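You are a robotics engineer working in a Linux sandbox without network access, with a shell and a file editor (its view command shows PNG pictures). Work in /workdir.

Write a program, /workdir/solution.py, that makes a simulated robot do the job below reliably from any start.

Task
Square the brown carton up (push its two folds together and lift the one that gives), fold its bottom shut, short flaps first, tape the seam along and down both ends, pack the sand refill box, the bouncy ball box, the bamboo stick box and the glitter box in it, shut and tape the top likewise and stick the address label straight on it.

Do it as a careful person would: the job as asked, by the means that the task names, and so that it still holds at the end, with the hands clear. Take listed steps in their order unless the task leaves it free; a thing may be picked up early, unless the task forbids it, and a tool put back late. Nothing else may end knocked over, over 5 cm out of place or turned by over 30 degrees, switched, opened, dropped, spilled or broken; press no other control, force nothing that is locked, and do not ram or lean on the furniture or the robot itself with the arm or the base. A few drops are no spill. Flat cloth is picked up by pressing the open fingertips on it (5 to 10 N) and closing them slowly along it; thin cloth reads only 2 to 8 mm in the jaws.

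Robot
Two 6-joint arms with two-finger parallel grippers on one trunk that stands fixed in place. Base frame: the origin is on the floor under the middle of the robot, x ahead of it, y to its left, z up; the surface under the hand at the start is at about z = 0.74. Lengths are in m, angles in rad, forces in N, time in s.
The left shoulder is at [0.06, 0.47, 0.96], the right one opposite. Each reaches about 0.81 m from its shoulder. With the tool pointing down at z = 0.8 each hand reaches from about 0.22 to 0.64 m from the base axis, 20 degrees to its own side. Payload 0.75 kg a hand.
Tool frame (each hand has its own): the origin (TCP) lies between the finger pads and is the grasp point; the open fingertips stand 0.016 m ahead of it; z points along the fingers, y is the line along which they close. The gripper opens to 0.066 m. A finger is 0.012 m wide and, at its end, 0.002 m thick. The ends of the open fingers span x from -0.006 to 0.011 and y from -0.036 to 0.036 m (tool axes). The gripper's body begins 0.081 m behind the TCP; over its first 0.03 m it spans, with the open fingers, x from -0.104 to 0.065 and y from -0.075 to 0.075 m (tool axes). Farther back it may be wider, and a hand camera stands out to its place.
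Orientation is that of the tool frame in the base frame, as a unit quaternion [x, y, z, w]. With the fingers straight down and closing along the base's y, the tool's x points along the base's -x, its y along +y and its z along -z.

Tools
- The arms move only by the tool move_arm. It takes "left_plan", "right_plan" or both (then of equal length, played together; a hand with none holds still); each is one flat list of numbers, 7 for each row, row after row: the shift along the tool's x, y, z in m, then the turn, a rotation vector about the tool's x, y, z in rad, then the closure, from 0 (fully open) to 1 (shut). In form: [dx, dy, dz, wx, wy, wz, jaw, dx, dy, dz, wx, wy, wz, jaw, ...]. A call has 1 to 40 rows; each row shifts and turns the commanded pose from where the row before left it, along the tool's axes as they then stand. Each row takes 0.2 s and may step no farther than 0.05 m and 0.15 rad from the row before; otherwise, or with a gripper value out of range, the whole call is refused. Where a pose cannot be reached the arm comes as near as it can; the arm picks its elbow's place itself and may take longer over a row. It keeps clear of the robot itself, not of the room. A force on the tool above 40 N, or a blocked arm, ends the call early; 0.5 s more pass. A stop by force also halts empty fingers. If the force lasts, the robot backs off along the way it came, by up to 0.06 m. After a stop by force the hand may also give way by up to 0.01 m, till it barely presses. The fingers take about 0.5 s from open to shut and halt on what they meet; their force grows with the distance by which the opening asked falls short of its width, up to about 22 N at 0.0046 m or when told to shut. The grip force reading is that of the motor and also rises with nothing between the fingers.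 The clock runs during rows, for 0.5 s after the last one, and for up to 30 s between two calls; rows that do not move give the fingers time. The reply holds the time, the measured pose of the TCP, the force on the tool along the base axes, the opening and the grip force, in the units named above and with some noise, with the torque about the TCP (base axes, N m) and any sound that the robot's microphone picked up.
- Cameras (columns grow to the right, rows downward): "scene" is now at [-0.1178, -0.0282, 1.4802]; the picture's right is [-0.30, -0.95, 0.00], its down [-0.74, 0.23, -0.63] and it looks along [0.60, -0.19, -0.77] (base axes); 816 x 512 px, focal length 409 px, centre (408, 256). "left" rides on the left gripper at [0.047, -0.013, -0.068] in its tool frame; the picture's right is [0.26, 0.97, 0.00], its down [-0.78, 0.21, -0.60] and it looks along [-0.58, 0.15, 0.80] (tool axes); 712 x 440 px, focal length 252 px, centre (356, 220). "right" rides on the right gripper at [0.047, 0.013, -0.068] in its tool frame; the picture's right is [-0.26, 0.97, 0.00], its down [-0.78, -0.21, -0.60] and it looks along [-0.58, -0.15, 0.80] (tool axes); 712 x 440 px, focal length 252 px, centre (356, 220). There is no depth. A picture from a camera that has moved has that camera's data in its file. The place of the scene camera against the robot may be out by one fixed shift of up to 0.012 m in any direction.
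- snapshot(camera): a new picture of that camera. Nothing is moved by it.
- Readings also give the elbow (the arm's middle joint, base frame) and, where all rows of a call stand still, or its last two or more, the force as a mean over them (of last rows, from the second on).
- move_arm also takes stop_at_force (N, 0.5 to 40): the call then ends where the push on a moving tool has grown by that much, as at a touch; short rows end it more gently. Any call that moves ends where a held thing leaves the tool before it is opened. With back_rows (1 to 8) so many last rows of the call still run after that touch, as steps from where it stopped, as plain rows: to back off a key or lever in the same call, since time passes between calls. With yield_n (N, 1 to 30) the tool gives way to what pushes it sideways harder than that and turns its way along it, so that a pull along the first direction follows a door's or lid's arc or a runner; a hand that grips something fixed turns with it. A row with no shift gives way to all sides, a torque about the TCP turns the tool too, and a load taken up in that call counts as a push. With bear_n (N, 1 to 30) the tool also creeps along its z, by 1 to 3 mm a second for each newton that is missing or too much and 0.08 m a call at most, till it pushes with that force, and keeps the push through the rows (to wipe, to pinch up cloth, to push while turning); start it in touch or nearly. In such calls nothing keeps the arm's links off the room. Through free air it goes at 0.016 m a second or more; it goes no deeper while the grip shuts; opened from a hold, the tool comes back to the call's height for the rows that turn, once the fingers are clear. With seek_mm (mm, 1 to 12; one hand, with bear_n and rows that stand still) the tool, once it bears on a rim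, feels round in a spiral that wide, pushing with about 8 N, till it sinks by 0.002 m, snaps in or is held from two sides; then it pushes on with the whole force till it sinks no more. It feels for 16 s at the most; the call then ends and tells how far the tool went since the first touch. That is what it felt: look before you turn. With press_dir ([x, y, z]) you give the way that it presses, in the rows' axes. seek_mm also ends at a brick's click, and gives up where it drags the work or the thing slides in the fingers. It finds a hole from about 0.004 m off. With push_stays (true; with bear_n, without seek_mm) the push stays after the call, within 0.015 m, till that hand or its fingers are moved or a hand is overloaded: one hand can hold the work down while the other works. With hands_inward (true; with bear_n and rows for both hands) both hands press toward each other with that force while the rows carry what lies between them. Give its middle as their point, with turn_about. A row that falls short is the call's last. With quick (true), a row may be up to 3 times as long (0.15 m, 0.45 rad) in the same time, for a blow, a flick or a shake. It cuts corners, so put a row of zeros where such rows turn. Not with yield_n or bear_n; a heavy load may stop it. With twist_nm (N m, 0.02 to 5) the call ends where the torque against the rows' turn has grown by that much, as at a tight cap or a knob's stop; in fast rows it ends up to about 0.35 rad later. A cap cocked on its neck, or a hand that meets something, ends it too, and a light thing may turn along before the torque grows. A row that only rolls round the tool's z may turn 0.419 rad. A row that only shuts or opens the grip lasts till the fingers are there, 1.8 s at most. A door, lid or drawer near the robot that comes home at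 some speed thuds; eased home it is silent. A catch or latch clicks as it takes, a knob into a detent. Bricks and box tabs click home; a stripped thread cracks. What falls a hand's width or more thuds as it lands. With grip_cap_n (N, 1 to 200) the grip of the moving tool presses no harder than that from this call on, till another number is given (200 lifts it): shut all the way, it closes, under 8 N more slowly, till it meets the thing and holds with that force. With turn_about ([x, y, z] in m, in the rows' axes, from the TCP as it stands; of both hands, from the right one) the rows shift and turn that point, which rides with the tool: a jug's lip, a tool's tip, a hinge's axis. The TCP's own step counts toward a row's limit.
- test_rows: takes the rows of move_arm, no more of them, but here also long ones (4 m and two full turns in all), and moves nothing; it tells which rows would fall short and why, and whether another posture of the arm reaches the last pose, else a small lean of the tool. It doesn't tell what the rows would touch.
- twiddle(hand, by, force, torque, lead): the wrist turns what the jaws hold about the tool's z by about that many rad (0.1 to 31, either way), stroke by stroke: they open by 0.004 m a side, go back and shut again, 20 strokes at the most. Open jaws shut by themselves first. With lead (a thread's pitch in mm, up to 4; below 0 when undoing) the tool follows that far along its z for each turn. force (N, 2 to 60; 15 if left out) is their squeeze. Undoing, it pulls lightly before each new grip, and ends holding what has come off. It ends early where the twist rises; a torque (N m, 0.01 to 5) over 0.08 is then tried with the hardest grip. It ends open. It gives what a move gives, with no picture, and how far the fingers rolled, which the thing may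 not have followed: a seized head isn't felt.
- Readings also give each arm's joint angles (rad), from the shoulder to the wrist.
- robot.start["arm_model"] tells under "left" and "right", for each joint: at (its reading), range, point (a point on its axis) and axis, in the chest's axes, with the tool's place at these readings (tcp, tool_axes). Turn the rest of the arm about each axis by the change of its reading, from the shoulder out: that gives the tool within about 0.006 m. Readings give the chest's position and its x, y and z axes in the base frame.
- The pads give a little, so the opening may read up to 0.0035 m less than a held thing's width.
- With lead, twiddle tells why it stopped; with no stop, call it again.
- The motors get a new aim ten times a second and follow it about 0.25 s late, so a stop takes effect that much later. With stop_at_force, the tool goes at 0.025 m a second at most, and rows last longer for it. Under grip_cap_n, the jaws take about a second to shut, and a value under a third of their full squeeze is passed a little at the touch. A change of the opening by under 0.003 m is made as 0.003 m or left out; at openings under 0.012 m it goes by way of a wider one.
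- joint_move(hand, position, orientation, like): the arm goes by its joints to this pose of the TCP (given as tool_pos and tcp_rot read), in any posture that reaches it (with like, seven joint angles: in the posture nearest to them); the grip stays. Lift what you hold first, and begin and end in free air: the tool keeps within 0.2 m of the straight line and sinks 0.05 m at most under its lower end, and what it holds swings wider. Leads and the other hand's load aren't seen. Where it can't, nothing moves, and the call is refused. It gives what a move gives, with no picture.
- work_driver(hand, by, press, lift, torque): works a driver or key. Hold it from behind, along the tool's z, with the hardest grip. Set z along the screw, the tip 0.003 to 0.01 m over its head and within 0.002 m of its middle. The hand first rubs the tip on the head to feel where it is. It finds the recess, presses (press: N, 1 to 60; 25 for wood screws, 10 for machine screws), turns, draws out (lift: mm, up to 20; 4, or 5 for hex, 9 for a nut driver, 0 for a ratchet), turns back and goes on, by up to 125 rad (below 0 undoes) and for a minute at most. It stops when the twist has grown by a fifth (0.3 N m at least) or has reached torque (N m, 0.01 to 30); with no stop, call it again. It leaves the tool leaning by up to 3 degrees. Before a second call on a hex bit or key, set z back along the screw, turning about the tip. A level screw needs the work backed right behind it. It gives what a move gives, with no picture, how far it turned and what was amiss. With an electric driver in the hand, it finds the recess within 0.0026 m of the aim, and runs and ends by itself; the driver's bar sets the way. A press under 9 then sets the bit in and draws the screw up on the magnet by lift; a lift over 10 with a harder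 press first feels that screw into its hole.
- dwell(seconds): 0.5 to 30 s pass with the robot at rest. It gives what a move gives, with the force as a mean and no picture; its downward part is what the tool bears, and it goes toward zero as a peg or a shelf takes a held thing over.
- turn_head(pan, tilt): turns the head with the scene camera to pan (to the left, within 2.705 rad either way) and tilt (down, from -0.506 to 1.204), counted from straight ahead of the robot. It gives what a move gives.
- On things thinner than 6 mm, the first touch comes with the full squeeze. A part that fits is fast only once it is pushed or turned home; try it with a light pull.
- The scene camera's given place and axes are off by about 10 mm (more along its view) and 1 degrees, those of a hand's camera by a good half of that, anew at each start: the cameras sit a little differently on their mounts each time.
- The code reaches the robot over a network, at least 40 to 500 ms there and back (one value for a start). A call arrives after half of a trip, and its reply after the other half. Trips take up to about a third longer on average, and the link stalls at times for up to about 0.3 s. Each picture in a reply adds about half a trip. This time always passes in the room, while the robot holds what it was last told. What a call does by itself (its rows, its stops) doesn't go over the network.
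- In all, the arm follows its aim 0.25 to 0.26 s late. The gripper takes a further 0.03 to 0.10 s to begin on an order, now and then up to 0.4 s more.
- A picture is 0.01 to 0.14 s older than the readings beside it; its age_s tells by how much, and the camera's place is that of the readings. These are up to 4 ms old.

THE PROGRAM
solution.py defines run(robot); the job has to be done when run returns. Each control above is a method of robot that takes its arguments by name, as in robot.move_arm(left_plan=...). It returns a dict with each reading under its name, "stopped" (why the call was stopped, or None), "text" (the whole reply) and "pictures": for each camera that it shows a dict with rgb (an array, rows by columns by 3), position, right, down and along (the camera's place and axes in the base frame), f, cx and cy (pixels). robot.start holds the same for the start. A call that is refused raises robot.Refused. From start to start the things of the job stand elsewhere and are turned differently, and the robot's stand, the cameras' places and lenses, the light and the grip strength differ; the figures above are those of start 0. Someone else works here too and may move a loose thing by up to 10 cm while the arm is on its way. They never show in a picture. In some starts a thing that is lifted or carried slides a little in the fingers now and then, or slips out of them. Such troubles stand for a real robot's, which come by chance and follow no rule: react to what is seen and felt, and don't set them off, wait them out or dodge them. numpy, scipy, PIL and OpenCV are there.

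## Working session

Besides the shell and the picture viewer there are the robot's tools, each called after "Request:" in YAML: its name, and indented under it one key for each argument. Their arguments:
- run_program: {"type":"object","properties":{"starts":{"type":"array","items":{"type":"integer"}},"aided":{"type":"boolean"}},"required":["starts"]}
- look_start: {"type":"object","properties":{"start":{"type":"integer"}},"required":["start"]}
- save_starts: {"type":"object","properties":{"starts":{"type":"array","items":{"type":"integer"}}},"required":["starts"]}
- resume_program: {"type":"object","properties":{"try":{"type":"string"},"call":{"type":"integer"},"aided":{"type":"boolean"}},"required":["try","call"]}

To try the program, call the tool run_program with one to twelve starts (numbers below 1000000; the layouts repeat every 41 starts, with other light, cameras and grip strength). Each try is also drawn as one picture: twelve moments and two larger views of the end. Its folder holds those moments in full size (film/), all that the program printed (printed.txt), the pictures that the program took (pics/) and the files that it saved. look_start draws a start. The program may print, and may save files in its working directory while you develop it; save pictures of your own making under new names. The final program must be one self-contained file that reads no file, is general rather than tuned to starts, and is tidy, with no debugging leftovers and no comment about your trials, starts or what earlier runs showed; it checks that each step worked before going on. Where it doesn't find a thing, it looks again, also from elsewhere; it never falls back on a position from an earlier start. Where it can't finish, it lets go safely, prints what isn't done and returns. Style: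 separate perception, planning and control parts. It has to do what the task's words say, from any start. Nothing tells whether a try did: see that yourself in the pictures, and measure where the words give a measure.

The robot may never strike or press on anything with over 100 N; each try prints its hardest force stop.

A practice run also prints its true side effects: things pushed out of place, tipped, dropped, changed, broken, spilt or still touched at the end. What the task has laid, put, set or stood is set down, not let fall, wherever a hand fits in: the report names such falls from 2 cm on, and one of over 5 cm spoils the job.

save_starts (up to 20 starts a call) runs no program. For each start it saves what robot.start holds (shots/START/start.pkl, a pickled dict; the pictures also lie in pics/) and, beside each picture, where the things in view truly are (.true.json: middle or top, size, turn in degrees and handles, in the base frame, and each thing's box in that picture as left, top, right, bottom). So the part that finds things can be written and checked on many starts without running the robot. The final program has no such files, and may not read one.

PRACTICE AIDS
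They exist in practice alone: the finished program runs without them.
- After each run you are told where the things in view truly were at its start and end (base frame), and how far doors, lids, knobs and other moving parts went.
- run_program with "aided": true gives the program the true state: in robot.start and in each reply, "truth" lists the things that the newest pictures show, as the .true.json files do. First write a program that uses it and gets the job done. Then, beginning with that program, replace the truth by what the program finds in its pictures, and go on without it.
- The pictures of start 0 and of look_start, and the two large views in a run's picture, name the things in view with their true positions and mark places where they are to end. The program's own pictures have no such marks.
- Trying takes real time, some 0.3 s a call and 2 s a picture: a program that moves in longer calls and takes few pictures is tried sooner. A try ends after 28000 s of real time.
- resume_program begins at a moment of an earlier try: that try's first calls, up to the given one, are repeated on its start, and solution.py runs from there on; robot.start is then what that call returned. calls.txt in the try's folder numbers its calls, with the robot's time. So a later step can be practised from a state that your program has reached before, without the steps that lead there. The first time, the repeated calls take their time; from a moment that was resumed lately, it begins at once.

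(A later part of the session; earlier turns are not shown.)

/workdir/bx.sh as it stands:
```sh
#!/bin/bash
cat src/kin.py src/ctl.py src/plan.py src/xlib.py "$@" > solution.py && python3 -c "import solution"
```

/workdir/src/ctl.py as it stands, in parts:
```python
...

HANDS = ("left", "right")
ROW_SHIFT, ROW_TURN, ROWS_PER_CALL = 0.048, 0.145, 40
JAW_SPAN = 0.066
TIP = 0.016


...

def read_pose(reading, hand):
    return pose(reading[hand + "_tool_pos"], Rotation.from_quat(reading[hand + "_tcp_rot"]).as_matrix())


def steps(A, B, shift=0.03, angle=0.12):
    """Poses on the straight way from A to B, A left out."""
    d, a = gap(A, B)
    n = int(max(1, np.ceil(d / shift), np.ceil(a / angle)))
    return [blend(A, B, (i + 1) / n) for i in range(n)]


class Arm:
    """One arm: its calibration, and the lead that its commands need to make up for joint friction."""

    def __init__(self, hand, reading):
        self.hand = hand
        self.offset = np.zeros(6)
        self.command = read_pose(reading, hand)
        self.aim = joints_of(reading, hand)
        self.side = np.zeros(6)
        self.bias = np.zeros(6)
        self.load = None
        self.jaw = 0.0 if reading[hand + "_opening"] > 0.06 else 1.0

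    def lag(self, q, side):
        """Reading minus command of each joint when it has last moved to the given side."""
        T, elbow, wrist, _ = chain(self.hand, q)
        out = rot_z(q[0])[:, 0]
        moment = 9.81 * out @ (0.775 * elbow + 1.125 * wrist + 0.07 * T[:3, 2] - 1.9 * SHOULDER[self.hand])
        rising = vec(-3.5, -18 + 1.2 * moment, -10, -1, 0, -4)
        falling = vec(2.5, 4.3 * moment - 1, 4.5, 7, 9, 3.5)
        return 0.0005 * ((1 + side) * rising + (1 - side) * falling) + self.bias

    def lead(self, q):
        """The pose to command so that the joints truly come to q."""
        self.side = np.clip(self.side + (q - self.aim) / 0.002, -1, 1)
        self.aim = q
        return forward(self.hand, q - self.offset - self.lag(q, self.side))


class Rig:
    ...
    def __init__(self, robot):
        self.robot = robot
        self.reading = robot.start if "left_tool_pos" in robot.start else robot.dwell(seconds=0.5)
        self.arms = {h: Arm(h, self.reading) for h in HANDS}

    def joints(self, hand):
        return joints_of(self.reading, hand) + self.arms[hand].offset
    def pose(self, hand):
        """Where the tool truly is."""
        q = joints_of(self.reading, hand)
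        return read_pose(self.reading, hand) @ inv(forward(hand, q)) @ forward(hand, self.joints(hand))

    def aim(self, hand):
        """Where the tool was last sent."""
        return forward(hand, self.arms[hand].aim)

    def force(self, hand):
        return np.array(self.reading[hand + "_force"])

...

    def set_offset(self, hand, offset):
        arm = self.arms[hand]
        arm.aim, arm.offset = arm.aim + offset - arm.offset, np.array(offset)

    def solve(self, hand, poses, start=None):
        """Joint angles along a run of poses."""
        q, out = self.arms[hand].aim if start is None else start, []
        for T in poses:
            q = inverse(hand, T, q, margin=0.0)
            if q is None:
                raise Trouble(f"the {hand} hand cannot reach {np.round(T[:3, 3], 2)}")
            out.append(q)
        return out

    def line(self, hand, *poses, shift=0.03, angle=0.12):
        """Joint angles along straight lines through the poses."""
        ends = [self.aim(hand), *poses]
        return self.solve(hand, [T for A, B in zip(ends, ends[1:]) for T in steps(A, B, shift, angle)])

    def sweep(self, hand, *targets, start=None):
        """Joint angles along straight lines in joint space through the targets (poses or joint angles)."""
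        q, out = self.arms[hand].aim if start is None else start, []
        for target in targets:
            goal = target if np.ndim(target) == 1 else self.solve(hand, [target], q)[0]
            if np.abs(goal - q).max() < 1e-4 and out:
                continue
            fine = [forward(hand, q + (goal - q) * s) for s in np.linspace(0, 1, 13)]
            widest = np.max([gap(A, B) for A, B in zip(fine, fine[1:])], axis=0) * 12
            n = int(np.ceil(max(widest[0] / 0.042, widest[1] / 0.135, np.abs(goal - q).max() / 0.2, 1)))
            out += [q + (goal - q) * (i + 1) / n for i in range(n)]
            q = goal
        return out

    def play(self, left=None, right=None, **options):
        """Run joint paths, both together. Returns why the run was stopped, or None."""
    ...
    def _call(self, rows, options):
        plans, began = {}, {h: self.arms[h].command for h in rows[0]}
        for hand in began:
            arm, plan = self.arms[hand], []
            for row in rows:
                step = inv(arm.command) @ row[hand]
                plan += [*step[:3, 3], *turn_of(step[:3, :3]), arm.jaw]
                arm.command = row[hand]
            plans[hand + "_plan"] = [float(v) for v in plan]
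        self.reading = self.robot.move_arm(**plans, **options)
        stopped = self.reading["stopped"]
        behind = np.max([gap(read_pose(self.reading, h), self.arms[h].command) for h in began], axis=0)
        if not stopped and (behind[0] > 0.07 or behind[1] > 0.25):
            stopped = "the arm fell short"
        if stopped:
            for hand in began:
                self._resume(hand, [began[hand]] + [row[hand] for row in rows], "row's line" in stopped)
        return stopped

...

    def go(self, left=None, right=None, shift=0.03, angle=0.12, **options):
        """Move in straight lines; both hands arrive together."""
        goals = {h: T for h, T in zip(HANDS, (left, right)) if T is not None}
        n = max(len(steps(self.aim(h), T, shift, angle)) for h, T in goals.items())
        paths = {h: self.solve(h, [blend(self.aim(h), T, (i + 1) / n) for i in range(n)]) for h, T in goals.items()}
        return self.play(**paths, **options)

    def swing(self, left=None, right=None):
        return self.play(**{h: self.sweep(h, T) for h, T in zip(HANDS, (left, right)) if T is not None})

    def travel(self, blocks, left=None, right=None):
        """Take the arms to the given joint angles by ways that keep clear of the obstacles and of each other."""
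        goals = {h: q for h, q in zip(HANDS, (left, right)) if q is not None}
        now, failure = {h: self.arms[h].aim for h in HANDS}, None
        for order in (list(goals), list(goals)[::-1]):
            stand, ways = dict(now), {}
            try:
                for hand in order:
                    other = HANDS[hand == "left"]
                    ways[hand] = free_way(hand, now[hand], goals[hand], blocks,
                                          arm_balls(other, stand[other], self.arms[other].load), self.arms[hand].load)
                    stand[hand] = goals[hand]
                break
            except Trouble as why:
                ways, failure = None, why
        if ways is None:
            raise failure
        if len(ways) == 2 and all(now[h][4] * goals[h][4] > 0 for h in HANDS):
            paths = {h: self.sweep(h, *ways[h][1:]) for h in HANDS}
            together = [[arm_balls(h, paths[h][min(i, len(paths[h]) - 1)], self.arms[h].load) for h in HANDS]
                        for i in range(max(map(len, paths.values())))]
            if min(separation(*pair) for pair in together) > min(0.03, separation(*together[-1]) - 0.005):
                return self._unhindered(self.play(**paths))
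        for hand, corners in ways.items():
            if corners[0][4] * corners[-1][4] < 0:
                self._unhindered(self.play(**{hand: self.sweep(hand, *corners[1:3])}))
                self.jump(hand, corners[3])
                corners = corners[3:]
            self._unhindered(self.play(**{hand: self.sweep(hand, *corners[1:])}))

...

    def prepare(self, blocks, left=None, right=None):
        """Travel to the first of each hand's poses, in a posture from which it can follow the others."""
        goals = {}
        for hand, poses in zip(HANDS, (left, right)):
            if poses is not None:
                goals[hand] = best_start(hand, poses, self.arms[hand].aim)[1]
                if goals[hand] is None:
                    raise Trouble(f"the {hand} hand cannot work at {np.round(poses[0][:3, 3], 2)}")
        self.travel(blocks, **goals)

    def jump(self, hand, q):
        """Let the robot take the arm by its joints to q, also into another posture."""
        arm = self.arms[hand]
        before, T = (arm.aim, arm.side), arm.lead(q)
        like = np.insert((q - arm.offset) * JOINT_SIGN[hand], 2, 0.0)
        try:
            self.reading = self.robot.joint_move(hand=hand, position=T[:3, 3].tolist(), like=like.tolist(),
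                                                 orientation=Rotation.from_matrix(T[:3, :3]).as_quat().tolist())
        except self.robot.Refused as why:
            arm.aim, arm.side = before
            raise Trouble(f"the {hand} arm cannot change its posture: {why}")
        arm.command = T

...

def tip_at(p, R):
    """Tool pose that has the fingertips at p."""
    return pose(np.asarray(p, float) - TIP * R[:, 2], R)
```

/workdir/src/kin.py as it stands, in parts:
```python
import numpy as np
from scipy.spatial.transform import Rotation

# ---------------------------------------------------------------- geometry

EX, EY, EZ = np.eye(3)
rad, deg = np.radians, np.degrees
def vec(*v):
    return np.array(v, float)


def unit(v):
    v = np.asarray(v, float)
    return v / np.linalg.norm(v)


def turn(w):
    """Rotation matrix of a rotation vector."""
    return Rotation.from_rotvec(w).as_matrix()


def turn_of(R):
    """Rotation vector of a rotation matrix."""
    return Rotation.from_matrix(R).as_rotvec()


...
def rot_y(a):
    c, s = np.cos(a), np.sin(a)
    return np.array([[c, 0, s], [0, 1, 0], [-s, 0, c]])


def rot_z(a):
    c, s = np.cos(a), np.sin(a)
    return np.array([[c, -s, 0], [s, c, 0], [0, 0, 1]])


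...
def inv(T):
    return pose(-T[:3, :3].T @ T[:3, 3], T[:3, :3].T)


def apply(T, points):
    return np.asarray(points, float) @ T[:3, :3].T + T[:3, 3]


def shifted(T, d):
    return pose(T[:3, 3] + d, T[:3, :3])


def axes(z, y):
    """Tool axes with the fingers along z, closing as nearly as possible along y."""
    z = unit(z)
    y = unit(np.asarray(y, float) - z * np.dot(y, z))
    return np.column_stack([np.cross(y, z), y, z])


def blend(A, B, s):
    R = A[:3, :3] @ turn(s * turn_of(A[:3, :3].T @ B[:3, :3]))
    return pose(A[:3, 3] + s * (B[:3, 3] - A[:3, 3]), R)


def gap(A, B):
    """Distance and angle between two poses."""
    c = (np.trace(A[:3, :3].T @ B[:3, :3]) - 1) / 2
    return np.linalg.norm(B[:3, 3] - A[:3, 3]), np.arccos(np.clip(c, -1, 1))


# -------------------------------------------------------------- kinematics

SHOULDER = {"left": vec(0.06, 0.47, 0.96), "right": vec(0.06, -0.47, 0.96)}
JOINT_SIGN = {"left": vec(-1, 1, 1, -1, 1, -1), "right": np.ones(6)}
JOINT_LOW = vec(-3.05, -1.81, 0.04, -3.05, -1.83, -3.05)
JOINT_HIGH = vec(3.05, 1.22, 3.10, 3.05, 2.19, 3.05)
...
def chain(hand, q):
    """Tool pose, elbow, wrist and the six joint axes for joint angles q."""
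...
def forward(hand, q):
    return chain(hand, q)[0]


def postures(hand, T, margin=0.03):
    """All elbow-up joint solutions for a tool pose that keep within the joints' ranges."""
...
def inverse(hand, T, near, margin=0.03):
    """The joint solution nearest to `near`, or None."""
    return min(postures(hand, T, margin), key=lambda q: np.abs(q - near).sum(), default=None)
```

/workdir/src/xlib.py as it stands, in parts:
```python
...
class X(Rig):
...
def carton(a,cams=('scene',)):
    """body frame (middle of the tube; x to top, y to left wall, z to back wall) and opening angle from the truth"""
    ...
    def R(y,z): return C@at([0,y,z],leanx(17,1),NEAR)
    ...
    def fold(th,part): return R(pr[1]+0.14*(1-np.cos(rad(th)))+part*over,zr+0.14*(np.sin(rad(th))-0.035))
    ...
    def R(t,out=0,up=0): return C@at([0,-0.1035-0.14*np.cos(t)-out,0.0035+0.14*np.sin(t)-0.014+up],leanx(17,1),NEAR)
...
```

```bash
cd /workdir && mkdir -p old && cp -r src old/src1 && cp mock.py old/
python3 - <<'EOF'
s=open('src/kin.py').read()
s=s.replace('''import numpy as np
from scipy.spatial.transform import Rotation

''','')
s=s.replace('''    return Rotation.from_rotvec(w).as_matrix()''','''    return cv2.Rodrigues(np.asarray(w, float))[0]''')
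s=s.replace('''    return Rotation.from_matrix(R).as_rotvec()''','''    axis = 0.5 * vec(R[2, 1] - R[1, 2], R[0, 2] - R[2, 0], R[1, 0] - R[0, 1])
    sine, cosine = np.linalg.norm(axis), (np.trace(R) - 1) / 2
    if cosine < -0.99:
        return Rotation.from_matrix(R).as_rotvec()
    return axis * np.arctan2(sine, cosine) / max(sine, 1e-12)''')
s=s.replace('''def axes(z, y):''','''def level(x, y, z, yaw):
    return pose((x, y, z), rot_z(yaw))


def yaw_of(T):
    return np.arctan2(T[1, 0], T[0, 0])


def cross(a, b):
    return vec(a[1] * b[2] - a[2] * b[1], a[2] * b[0] - a[0] * b[2], a[0] * b[1] - a[1] * b[0])


def axes(z, y):''').replace('np.column_stack([np.cross(y, z), y, z])','np.column_stack([cross(y, z), y, z])')
s=s.replace('''

# -------------------------------------------------------------- kinematics
''','''

def steps(A, B, shift=0.03, angle=0.12):
    """Poses on the straight way from A to B, A left out."""
    d, a = gap(A, B)
    n = int(max(1, np.ceil(d / shift), np.ceil(a / angle)))
    return [blend(A, B, (i + 1) / n) for i in range(n)]


def through(poses, shift=0.03, angle=0.12):
    """Poses on the straight ways from each pose to the next, the first left out."""
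    return [T for A, B in zip(poses, poses[1:]) for T in steps(A, B, shift, angle)]


# -------------------------------------------------------------- kinematics

HANDS = ("left", "right")
SIDE = {"left": 1, "right": -1}
JAW_SPAN, TIP = 0.066, 0.016''')
open('src/kin.py','w').write(s)
open('src/head.py','w').write('''"""Erects, tapes, packs, shuts and labels a carton with two arms.

Parts: geometry and kinematics, a model of the things, perception, planning, control, and the job itself.
Lengths are in m, forces in N; angles are in rad, except those of flaps, leans and the gun's pitch (degrees).
"""
from functools import partial
from itertools import product

import cv2
import numpy as np
from scipy.ndimage import map_coordinates
from scipy.optimize import least_squares
from scipy.spatial.transform import Rotation


class Trouble(Exception):
    """A step cannot be done as planned."""


''')
EOF
cat > src/world.py <<'EOF'


# ------------------------------------------------------- model of the things

TABLE, STAND = 0.74, 0.833
BOARD, FLAP = 0.0035, 0.07
LONG, WIDE, HIGH = 0.1, 0.07, 0.0505  # half the carton's inner sizes
ON_FLAPS, ON_BOTTOM = TABLE + HIGH + FLAP, TABLE + HIGH + BOARD / 2  # height of the standing carton's middle
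SAND, BALL, BAMBOO, GLITTER = "sand refill box", "bouncy ball box", "bamboo stick box", "glitter box"
BOX_SIZES = {SAND: (0.08, 0.05, 0.036), BALL: (0.08, 0.05, 0.034), BAMBOO: (0.074, 0.044, 0.03),
             GLITTER: (0.07, 0.046, 0.032)}
LABEL_HALF, LABEL_Z = vec(0.057, 0.038, 0), 0.815
ROLLER, ROLLER_RADIUS = vec(0.235, -0.0335, 0), 0.012  # in the gun's frame, whose origin is the handle's middle
GUN_Z = 0.769
GUN_BALLS = np.array([[-0.045, 0, 0, 0.02], [0.0, 0, 0, 0.02], [0.05, 0, 0, 0.02], [0.12, 0.02, 0, 0.04],
                      [0.15, 0.03, 0, 0.04], [0.18, -0.015, 0, 0.035], [0.225, -0.025, 0, 0.028]])
CORNERS = np.array(list(product((-1, 1), repeat=3)), float)


def block(frame, low, high):
    """A box-shaped obstacle between two corners in a frame: the way into its own frame, and its half sizes."""
    low, high = np.array(low, float), np.array(high, float)
    packed = inv(frame @ pose((low + high) / 2))
    packed[3, :3] = (high - low) / 2
    return packed


class Box:
    """A box that lies on a face; x runs along its length and z points up."""

    def __init__(self, frame, size):
        self.frame, self.size = frame, np.array(size, float)

    def corners(self):
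        return apply(self.frame, CORNERS * self.size / 2)

    def block(self):
        return block(self.frame, -self.size / 2, self.size / 2)


class Carton:
    """The carton. Its frame lies in the tube's middle, x along the long walls and z toward the near or upper end.

    `skew` is the angle between the long walls and the end walls. `flaps` holds how far the flaps of the +x, +y, -x
    and -y wall are folded inward, first at the +z end and then at the other.
    """

    LYING = np.column_stack([EY, -EZ, -EX])

    def __init__(self, frame, skew=np.pi / 2, flaps=None):
        self.frame, self.skew = frame, skew
        self.flaps = np.zeros((2, 4)) if flaps is None else np.array(flaps, float)

    @staticmethod
    def lying_on(ground, skew):
        """The carton on its long wall, whose middle is at `ground`; y there points to the lower fold."""
        return Carton(ground @ pose((0, -WIDE * np.cos(skew), BOARD + WIDE * np.sin(skew)), Carton.LYING), skew)

    def ground(self):
        return self.frame @ inv(Carton.lying_on(np.eye(4), self.skew).frame)

    def rim(self):
        return self.frame @ pose(HIGH * EZ)

    def with_flaps(self, short=None, long=None):
        """The same carton with the flaps at its +z end at other angles."""
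        flaps = self.flaps.copy()
        for first, angle in enumerate((short, long)):
            if angle is not None:
                flaps[0, first::2] = angle
        return Carton(self.frame, self.skew, flaps)

    def panels(self):
        """The eight corners of each wall and flap."""
        slant, found = vec(np.cos(self.skew), np.sin(self.skew), 0), []
        walls = [(LONG * EX, WIDE * slant, cross(slant, EZ), HIGH - BOARD), (WIDE * slant, LONG * EX, EY, HIGH)]
        for k, sign in enumerate((1, 1, -1, -1)):
            middle, along, out, hinge = walls[k % 2]
            middle, out = sign * (middle + out * BOARD / 2), sign * out
            found.append(middle + CORNERS @ np.array([along, out * BOARD / 2, hinge * EZ]))
            for end, angle in zip((EZ, -EZ), rad(self.flaps[:, k])):
                reach, face = end * np.cos(angle) - out * np.sin(angle), out * np.cos(angle) + end * np.sin(angle)
                spans = np.array([along - 0.002 * unit(along), face * BOARD / 2, reach * FLAP / 2])
                found.append(middle + hinge * end + reach * FLAP / 2 + CORNERS @ spans)
        return apply(self.frame, np.array(found))

    def block(self):
        corners = apply(inv(self.frame), self.panels().reshape(-1, 3))
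        return block(self.frame, corners.min(axis=0), corners.max(axis=0))


class Room:
    """What is known of the things' places."""

    def __init__(self):
        self.carton, self.boxes, self.gun, self.feeder = None, {}, None, None
        self.table_front, self.table_left, self.leaflet_front = 0.26, 0.24, 0.62

    def furniture(self):
        base = np.eye(4)
        found = [block(base, (-0.2, -0.7, 0), (0.187, 0.7, STAND)), block(base, (-0.3, -0.04, 0), (-0.115, 0.04, 1.6)),
                 block(pose((self.leaflet_front, 0, TABLE), rot_y(0.2)), (0, -0.6, 0), (0.4, 0.15, 0.4))]
        if self.feeder is not None:
            found += [block(self.feeder, (-0.034, -0.06, -0.08), (0.086, 0.06, 0.002)),
                      block(self.feeder, (-0.058, -0.039, -0.002), (0, 0.039, 0.002))]
        return found

    def gun_blocks(self):
        if self.gun is None:
            return []
        return [block(self.gun, (-0.065, -0.018, -0.03), (0.085, 0.018, 0.016)),
                block(self.gun, (0.085, -0.03, -0.03), (0.187, 0.073, 0.03)),
                block(self.gun, (0.187, -0.047, -0.03), (0.248, 0.005, 0.03))]

    def blocks(self, *without):
        """All obstacles but the named ones ("table", "carton", "gun" or a box)."""
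        parts = {name: [box.block()] for name, box in self.boxes.items()}
        parts["table"] = [block(np.eye(4), (0.18, -1, 0), (1.2, 0.5, TABLE))]
        parts["gun"] = self.gun_blocks()
        parts["carton"] = [] if self.carton is None else [self.carton.block()]
        return np.array(self.furniture() + [b for name, part in parts.items() if name not in without for b in part])

    def inside_table(self, points):
        """How far the points keep from the table's near and left edge."""
        return min(points[:, 0].min() - self.table_front, self.table_left - points[:, 1].max())
EOF
cat > src/plan.py <<'EOF'


# -------------------------------------------------- planning: ways of the arms

HAND_BALLS = np.array(
    [[0, s * y, z, r] for s in (1, -1) for y, z, r in ((0.033, 0.012, 0.004), (0.04, -0.03, 0.018), (0.055, -0.10, 0.024))]
    + [[0, 0, 0.012, 0.004], [0, 0, -0.105, 0.03], [0, 0, -0.15, 0.036], [0, 0, -0.2, 0.042],
       [0.05, 0, -0.08, 0.018], [-0.05, 0, -0.105, 0.022], [-0.082, 0, -0.11, 0.028]])
FINGERTIPS = [0, 3, 6]
SINGULAR = 0.22
STIFFNESS = vec(200, 200, 300, 60, 60, 20)


def arm_balls(hand, q, load=None):
    """Balls (x, y, z, radius) that cover the hand, what it holds, and the forearm."""
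    T, elbow, wrist, _ = chain(hand, q)
    own = HAND_BALLS if load is None else np.vstack([HAND_BALLS, load])
    forearm = [[*(wrist + (elbow - wrist) * s), 0.04] for s in (0.25, 0.5, 0.75, 1)]
    return np.vstack([np.column_stack([apply(T, own[:, :3]), own[:, 3]]), forearm])


def distances(balls, blocks):
    """The distance of each ball from the nearest obstacle."""
    local = balls[:, :3] @ blocks[:, :3, :3].transpose(0, 2, 1) + blocks[:, None, :3, 3]
    out = np.abs(local) - blocks[:, None, 3, :3]
    return (np.linalg.norm(np.maximum(out, 0), axis=2) + np.minimum(out.max(axis=2), 0)).min(axis=0) - balls[:, 3]


def clearance(points, blocks):
    points = np.reshape(points, (-1, 3))
    return distances(np.column_stack([points, np.zeros(len(points))]), blocks).min()


def separation(a, b):
    return (np.linalg.norm(a[:, None, :3] - b[None, :, :3], axis=2) - a[:, None, 3] - b[None, :, 3]).min()


def ease(way):
    """How well postures keep from the joints' ends, the straight wrist and the stretched elbow: 1 is ample."""
    q = np.atleast_2d(way)
    return min((q - JOINT_LOW).min() / 0.2, (JOINT_HIGH - q).min() / 0.2, (np.abs(q[:, 4]).min() - 0.15) / 0.2,
               (q[:, 2].min() - 0.5) / 0.5)


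def follow(hand, poses, q):
    """Joint angles along a close run of poses, beginning at q; None if the arm cannot follow."""
    way = [q]
    for T in poses:
        q = inverse(hand, T, way[-1])
        if q is None or np.abs(q - way[-1]).max() > 0.8 or q[4] * way[-1][4] < 0:
            return None
        way.append(q)
    return way


def rate(hand, poses, blocks, load=None):
    """Merit (1 is ample, 0 is just possible) and first joint angles of each posture that can follow the poses."""
    if not all(postures(hand, T) for T in poses):
        return []
    run, found = through(poses, 0.04, 0.16), []
    for q in postures(hand, poses[0]):
        way = follow(hand, run, q)
        if way is not None:
            balls = np.array([arm_balls(hand, q, load) for q in way])
            balls[:, FINGERTIPS, 3] -= 0.012
            found.append((min(ease(way), distances(balls.reshape(-1, 4), blocks).min() / 0.02, 1.0), way[0]))
    return found


def choose(hand, options, blocks, near=None, load=None):
    """The best of the options (key, poses), listed by preference, as (merit, key, first joint angles)."""
    best, best_worth = (-np.inf, None, None), -np.inf
    for i, (key, poses) in enumerate(options):
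        handicap = 0.5 * i / max(len(options), 8)
        if 1 - handicap <= best_worth:
            break
        for merit, q in rate(hand, poses, blocks, load):
            detour = 0 if near is None else 0.02 * np.abs(q - near).sum() + 0.1 * (q[4] * near[4] < 0)
            worth = merit - handicap - detour - (merit <= 0)
            if worth > best_worth:
                best, best_worth = (merit, key, q), worth
    return best


def between(corners, step=0.07):
    """Joint angles along straight lines in joint space."""
    return [corners[0]] + [a + (b - a) * s for a, b in zip(corners, corners[1:])
                           for s in np.linspace(0, 1, 2 + int(np.abs(b - a).max() / step))[1:]]


def free_way(hand, start, goal, blocks, other, load=None, wanted=0.025):
    """Corners of a joint path that keeps clear of the obstacles and of the other arm's balls."""
    def room(q):
        balls = arm_balls(hand, q, load)
        return min(distances(balls, blocks).min(), separation(balls, other) - 0.01)

    def raised(q, by):
        return np.clip(q + by * vec(0, -1, 0.25, 0, 0, 0), JOINT_LOW + 0.05, JOINT_HIGH - 0.05)

    def risen(q, by):
        if by == 0:
            return q
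        way = follow(hand, steps(forward(hand, q), shifted(forward(hand, q), by * EZ)), q)
        return way[-1] if way and ease(way[-1]) > 0 else raised(q, 2.2 * by)

    ends = room(start), room(goal)
    best = (-np.inf, None)
    for a, b, c in sorted(product((0, 0.06, 0.14), (0, 0.06, 0.14), (0, 0.3, 0.7)), key=lambda k: np.dot(k, (1, 1, 0.4))):
        first, last = risen(start, a), risen(goal, b)
        middle = [raised((first + last) / 2, c)]
        if start[4] * goal[4] < 0:
            middle = [np.r_[middle[0][:4], (SINGULAR + 0.05) * np.sign(q[4]), middle[0][5]] for q in (start, goal)]
        corners = [start, first, *middle, last, goal]
        way = np.array(between(corners))
        moved = [np.abs(way - q).max(axis=1) for q in (start, goal)]
        needed = np.minimum(wanted, np.minimum(ends[0] + 0.04 * moved[0], ends[1] + 0.04 * moved[1]) - 0.004)
        spare = min(room(q) - n for q, n in zip(way, needed))
        best = max(best, (spare, corners), key=lambda k: k[0])
        if spare >= 0:
            break
    if best[0] < -0.02:
        raise Trouble(f"there is no free way for the {hand} arm")
    return best[1]


def pushing(hand, q, point, force):
    """The aim with which a point of the tool, held up at posture q, pushes with a force."""
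    T, elbow, wrist, joint_axes = chain(hand, q)
    levers = apply(T, point) - np.array([SHOULDER[hand]] * 2 + [elbow] + [wrist] * 3)
    return q + np.cross(joint_axes, levers) @ force / STIFFNESS
EOF
python3 - <<'EOF'
s=open('/workdir/src/ctl.py').read()
i=s.index('HANDS = ("left"'); j=s.index('def read_pose')
s=s[:i]+'ROW_SHIFT, ROW_TURN, ROWS_PER_CALL = 0.048, 0.145, 40\n\n\n'+s[j:]
i=s.index('def steps('); j=s.index('class Arm')
s=s[:i]+s[j:]
i=s.index('    def prepare('); j=s.index('    def jump(')
s=s[:i]+'''    def begin(self, blocks, work_blocks, left=None, right=None):
        """Choose each hand's best option (key, poses), travel to its first pose and return the keys."""
        keys, goals = [], {}
        for hand, options in zip(HANDS, (left, right)):
            if options is not None:
                arm = self.arms[hand]
                merit, key, goals[hand] = choose(hand, options, work_blocks, arm.aim, arm.load)
                if merit <= 0:
                    raise Trouble(f"the {hand} hand cannot work at {np.round(options[0][1][-1][:3, 3], 2)}")
                keys.append(key)
        self.travel(blocks, **goals)
        return keys if len(keys) > 1 else keys[0]

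'''+s[j:]
s=s[:s.index('\n\ndef tip_at')]
s=s.replace('''        ends = [self.aim(hand), *poses]
        return self.solve(hand, [T for A, B in zip(ends, ends[1:]) for T in steps(A, B, shift, angle)])
''','''        return self.solve(hand, through([self.aim(hand), *poses], shift, angle))
''')
s=s.replace('''        self.arms = {h: Arm(h, self.reading) for h in HANDS}
''','''        self.arms = {h: Arm(h, self.reading) for h in HANDS}
        self.sounds = ""
''')
s=s.replace('''    def set_offset(''','''    def heard(self, sound):
        """Whether the sound was heard since this was last asked."""
        found, self.sounds = sound in self.sounds, ""
        return found

    def wait(self, seconds):
        self.reading = self.robot.dwell(seconds=seconds)

    def set_offset(''')
s=s.replace('''        stopped = self.reading["stopped"]
''','''        self.sounds += "".join(line for line in self.reading["text"].splitlines() if "heard" in line)
        stopped = self.reading["stopped"]
''')
i=s.index('    def go('); j=s.index('    def swing(')
s=s[:i]+'''    def go(self, left=None, right=None, shift=0.03, angle=0.12, **options):
        """Move in straight lines to a pose, or through a list of poses; both hands keep in step."""
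        runs = {h: [self.aim(h)] + (T if isinstance(T, list) else [T]) for h, T in zip(HANDS, (left, right)) if T is not None}
        poses = {h: [] for h in runs}
        for i in range(1, min(map(len, runs.values()))):
            n = max(len(steps(run[i - 1], run[i], shift, angle)) for run in runs.values())
            for h, run in runs.items():
                poses[h] += [blend(run[i - 1], run[i], (k + 1) / n) for k in range(n)]
        return self.play(**{h: self.solve(h, run) for h, run in poses.items()}, **options)

'''+s[s.index('    def travel('):]
i=s.index('    def line('); j=s.index('    def sweep(')
s=s[:i]+s[j:]
s=s.replace('''    def sweep(self, hand, *targets, start=None):
        """Joint angles along straight lines in joint space through the targets (poses or joint angles)."""
        q, out = self.arms[hand].aim if start is None else start, []
        for target in targets:
            goal = target if np.ndim(target) == 1 else self.solve(hand, [target], q)[0]
''','''    def sweep(self, hand, *goals):
        """Joint angles along straight lines in joint space through the goals."""
        q, out = self.arms[hand].aim, []
        for goal in goals:
''').replace('''    def solve(self, hand, poses, start=None):''','''    def solve(self, hand, poses):''').replace('''        q, out = self.arms[hand].aim if start is None else start, []
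        for T in poses:''','''        q, out = self.arms[hand].aim, []
        for T in poses:''')
open('/workdir/src/ctl.py','w').write(s)
EOF
grep -n "heard" runs/045_start12/printed.txt | head -3; grep -n "def \|class " src/ctl.py
```

```text
8:def read_pose(reading, hand):
12:class Arm:
15:    def __init__(self, hand, reading):
25:    def lag(self, q, side):
34:    def lead(self, q):
41:class Rig:
44:    def __init__(self, robot):
50:    def joints(self, hand):
53:    def pose(self, hand):
58:    def aim(self, hand):
62:    def force(self, hand):
65:    def opening(self, hand):
68:    def heard(self, sound):
73:    def wait(self, seconds):
76:    def set_offset(self, hand, offset):
80:    def solve(self, hand, poses):
90:    def sweep(self, hand, *goals):
103:    def play(self, left=None, right=None, **options):
119:    def _call(self, rows, options):
139:    def _resume(self, hand, way, on_the_way):
148:    def go(self, left=None, right=None, shift=0.03, angle=0.12, **options):
158:    def travel(self, blocks, left=None, right=None):
189:    def _unhindered(stopped):
193:    def begin(self, blocks, work_blocks, left=None, right=None):
206:    def jump(self, hand, q):
219:    def settle(self, *hands, within=0.0015, tries=2):
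234:    def grip(self, left=None, right=None, **options):
243:    def set_jaw(self, hand, width):
```

```bash
cd /workdir; ls; ls src old old/src1; wc -l src/*.py old/src1/*.py; cat src/head.py src/kin.py
```

```text
an1.py
an10.py
an11.py
an12.py
an13.py
an14.py
an15.py
an2.py
an3.py
an4.py
an5.py
an6.py
an7.py
an8.py
an9.py
arms.pkl
bx.sh
cam.py
last.py
lg.sh
mock.py
mont.py
old
pics
runs
shots
solution.py
src
start0
stiff.pkl
tp.py
v
old:
mock.py
src1

old/src1:
ctl.py
kin.py
plan.py
x0.py
x1.py
x10.py
x11.py
x12.py
x13.py
x14.py
x15.py
x16.py
x17.py
x18.py
x19.py
x1b.py
x2.py
x20.py
x21.py
x22.py
x23.py
x24.py
x25.py
x26.py
x3.py
x4.py
x5.py
x6.py
x7.py
x8.py
x9.py
xlib.py

src:
ctl.py
head.py
kin.py
plan.py
world.py
x0.py
x1.py
x10.py
x11.py
x12.py
x13.py
x14.py
x15.py
x16.py
x17.py
x18.py
x19.py
x1b.py
x2.py
x20.py
x21.py
x22.py
x23.py
x24.py
x25.py
x26.py
x3.py
x4.py
x5.py
x6.py
x7.py
x8.py
x9.py
xlib.py
   245 src/ctl.py
    19 src/head.py
   167 src/kin.py
   130 src/plan.py
   125 src/world.py
    57 src/x0.py
    21 src/x1.py
    14 src/x10.py
     9 src/x11.py
     5 src/x12.py
    21 src/x13.py
    17 src/x14.py
    11 src/x15.py
    15 src/x16.py
    20 src/x17.py
    16 src/x18.py
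    10 src/x19.py
    19 src/x1b.py
    29 src/x2.py
    33 src/x20.py
    38 src/x21.py
    36 src/x22.py
    24 src/x23.py
    28 src/x24.py
    18 src/x25.py
    14 src/x26.py
    45 src/x3.py
    11 src/x4.py
    15 src/x5.py
    21 src/x6.py
    18 src/x7.py
    47 src/x8.py
    44 src/x9.py
   280 src/xlib.py
   257 old/src1/ctl.py
   139 old/src1/kin.py
   118 old/src1/plan.py
    57 old/src1/x0.py
    21 old/src1/x1.py
    14 old/src1/x10.py
     9 old/src1/x11.py
     5 old/src1/x12.py
    21 old/src1/x13.py
    17 old/src1/x14.py
    11 old/src1/x15.py
    15 old/src1/x16.py
    20 old/src1/x17.py
    16 old/src1/x18.py
    10 old/src1/x19.py
    19 old/src1/x1b.py
    29 old/src1/x2.py
    33 old/src1/x20.py
    38 old/src1/x21.py
    36 old/src1/x22.py
    24 old/src1/x23.py
    28 old/src1/x24.py
    18 old/src1/x25.py
    14 old/src1/x26.py
    45 old/src1/x3.py
    11 old/src1/x4.py
    15 old/src1/x5.py
    21 old/src1/x6.py
    18 old/src1/x7.py
    47 old/src1/x8.py
    44 old/src1/x9.py
   280 old/src1/xlib.py
  3072 total
"""Erects, tapes, packs, shuts and labels a carton with two arms.

Parts: geometry and kinematics, a model of the things, perception, planning, control, and the job itself.
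Lengths are in m, forces in N; angles are in rad, except those of flaps, leans and the gun's pitch (degrees).
"""
from functools import partial
from itertools import product

import cv2
import numpy as np
from scipy.ndimage import map_coordinates
from scipy.optimize import least_squares
from scipy.spatial.transform import Rotation


class Trouble(Exception):
    """A step cannot be done as planned."""


# ---------------------------------------------------------------- geometry

EX, EY, EZ = np.eye(3)
rad, deg = np.radians, np.degrees


def vec(*v):
    return np.array(v, float)


def unit(v):
    v = np.asarray(v, float)
    return v / np.linalg.norm(v)


def turn(w):
    """Rotation matrix of a rotation vector."""
    return cv2.Rodrigues(np.asarray(w, float))[0]


def turn_of(R):
    """Rotation vector of a rotation matrix."""
    axis = 0.5 * vec(R[2, 1] - R[1, 2], R[0, 2] - R[2, 0], R[1, 0] - R[0, 1])
    sine, cosine = np.linalg.norm(axis), (np.trace(R) - 1) / 2
    if cosine < -0.99:
        return Rotation.from_matrix(R).as_rotvec()
    return axis * np.arctan2(sine, cosine) / max(sine, 1e-12)


def rot_x(a):
    c, s = np.cos(a), np.sin(a)
    return np.array([[1, 0, 0], [0, c, -s], [0, s, c]])


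def rot_y(a):
    c, s = np.cos(a), np.sin(a)
    return np.array([[c, 0, s], [0, 1, 0], [-s, 0, c]])


def rot_z(a):
    c, s = np.cos(a), np.sin(a)
    return np.array([[c, -s, 0], [s, c, 0], [0, 0, 1]])


def wrap(a, period=2 * np.pi):
    return (a + period / 2) % period - period / 2


def pose(p=(0, 0, 0), R=None):
    T = np.eye(4)
    T[:3, 3] = p
    if R is not None:
        T[:3, :3] = R
    return T


def inv(T):
    return pose(-T[:3, :3].T @ T[:3, 3], T[:3, :3].T)


def apply(T, points):
    return np.asarray(points, float) @ T[:3, :3].T + T[:3, 3]


def shifted(T, d):
    return pose(T[:3, 3] + d, T[:3, :3])


def level(x, y, z, yaw):
    return pose((x, y, z), rot_z(yaw))


def yaw_of(T):
    return np.arctan2(T[1, 0], T[0, 0])


def cross(a, b):
    return vec(a[1] * b[2] - a[2] * b[1], a[2] * b[0] - a[0] * b[2], a[0] * b[1] - a[1] * b[0])


def axes(z, y):
    """Tool axes with the fingers along z, closing as nearly as possible along y."""
    z = unit(z)
    y = unit(np.asarray(y, float) - z * np.dot(y, z))
    return np.column_stack([cross(y, z), y, z])


def blend(A, B, s):
    R = A[:3, :3] @ turn(s * turn_of(A[:3, :3].T @ B[:3, :3]))
    return pose(A[:3, 3] + s * (B[:3, 3] - A[:3, 3]), R)


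def gap(A, B):
    """Distance and angle between two poses."""
    c = (np.trace(A[:3, :3].T @ B[:3, :3]) - 1) / 2
    return np.linalg.norm(B[:3, 3] - A[:3, 3]), np.arccos(np.clip(c, -1, 1))


def steps(A, B, shift=0.03, angle=0.12):
    """Poses on the straight way from A to B, A left out."""
    d, a = gap(A, B)
    n = int(max(1, np.ceil(d / shift), np.ceil(a / angle)))
    return [blend(A, B, (i + 1) / n) for i in range(n)]


def through(poses, shift=0.03, angle=0.12):
    """Poses on the straight ways from each pose to the next, the first left out."""
    return [T for A, B in zip(poses, poses[1:]) for T in steps(A, B, shift, angle)]


# -------------------------------------------------------------- kinematics

HANDS = ("left", "right")
SIDE = {"left": 1, "right": -1}
JAW_SPAN, TIP = 0.066, 0.016
SHOULDER = {"left": vec(0.06, 0.47, 0.96), "right": vec(0.06, -0.47, 0.96)}
JOINT_SIGN = {"left": vec(-1, 1, 1, -1, 1, -1), "right": np.ones(6)}
JOINT_LOW = vec(-3.05, -1.81, 0.04, -3.05, -1.83, -3.05)
JOINT_HIGH = vec(3.05, 1.22, 3.10, 3.05, 2.19, 3.05)
UPPER_ARM, FOREARM, HAND = vec(0.05955, 0, 0.3), 0.3, 0.1997
FLANGE = np.array([[0.0, 0, 1], [0, 1, 0], [-1, 0, 0]])


def joints_of(reading, hand):
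    return np.delete(np.array(reading[hand + "_joint angles"], float), 2) * JOINT_SIGN[hand]


def chain(hand, q):
    """Tool pose, elbow, wrist and the six joint axes for joint angles q."""
    R1 = rot_z(q[0])
    R2 = R1 @ rot_y(q[1])
    elbow = SHOULDER[hand] + R2 @ UPPER_ARM
    R3 = R2 @ rot_y(q[2] - np.pi / 2)
    wrist = elbow + FOREARM * R3[:, 0]
    R4 = R3 @ rot_x(q[3])
    R5 = R4 @ rot_y(q[4])
    T = pose(wrist + HAND * R5[:, 0], R5 @ rot_x(q[5]) @ FLANGE)
    return T, elbow, wrist, np.array([EZ, R1[:, 1], R1[:, 1], R3[:, 0], R4[:, 1], R5[:, 0]])


def forward(hand, q):
    return chain(hand, q)[0]


def postures(hand, T, margin=0.03):
    """All elbow-up joint solutions for a tool pose that keep within the joints' ranges."""
    w = T[:3, 3] - HAND * T[:3, 2] - SHOULDER[hand]
    upper, r, d = np.linalg.norm(UPPER_ARM), np.hypot(w[0], w[1]), np.linalg.norm(w)
    if not 0.1 < d < upper + FOREARM - 0.002:
        return []
    lean = np.arctan2(UPPER_ARM[0], UPPER_ARM[2])
    at_shoulder = np.arccos((upper ** 2 + d ** 2 - FOREARM ** 2) / (2 * upper * d))
    at_elbow = np.arccos((upper ** 2 + FOREARM ** 2 - d ** 2) / (2 * upper * FOREARM))
    arm = [np.arctan2(w[1], w[0]), np.arctan2(r, w[2]) - at_shoulder - lean, np.pi - at_elbow + lean]
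    M = (rot_z(arm[0]) @ rot_y(arm[1] + arm[2] - np.pi / 2)).T @ T[:3, :3] @ FLANGE.T
    found = []
    for s in (1, -1):
        q = vec(*arm, np.arctan2(s * M[1, 0], -s * M[2, 0]), s * np.arccos(np.clip(M[0, 0], -1, 1)),
                np.arctan2(s * M[0, 1], s * M[0, 2]))
        if np.all(q > JOINT_LOW + margin) and np.all(q < JOINT_HIGH - margin):
            found.append(q)
    return found


def inverse(hand, T, near, margin=0.03):
    """The joint solution nearest to `near`, or None."""
    return min(postures(hand, T, margin), key=lambda q: np.abs(q - near).sum(), default=None)
```

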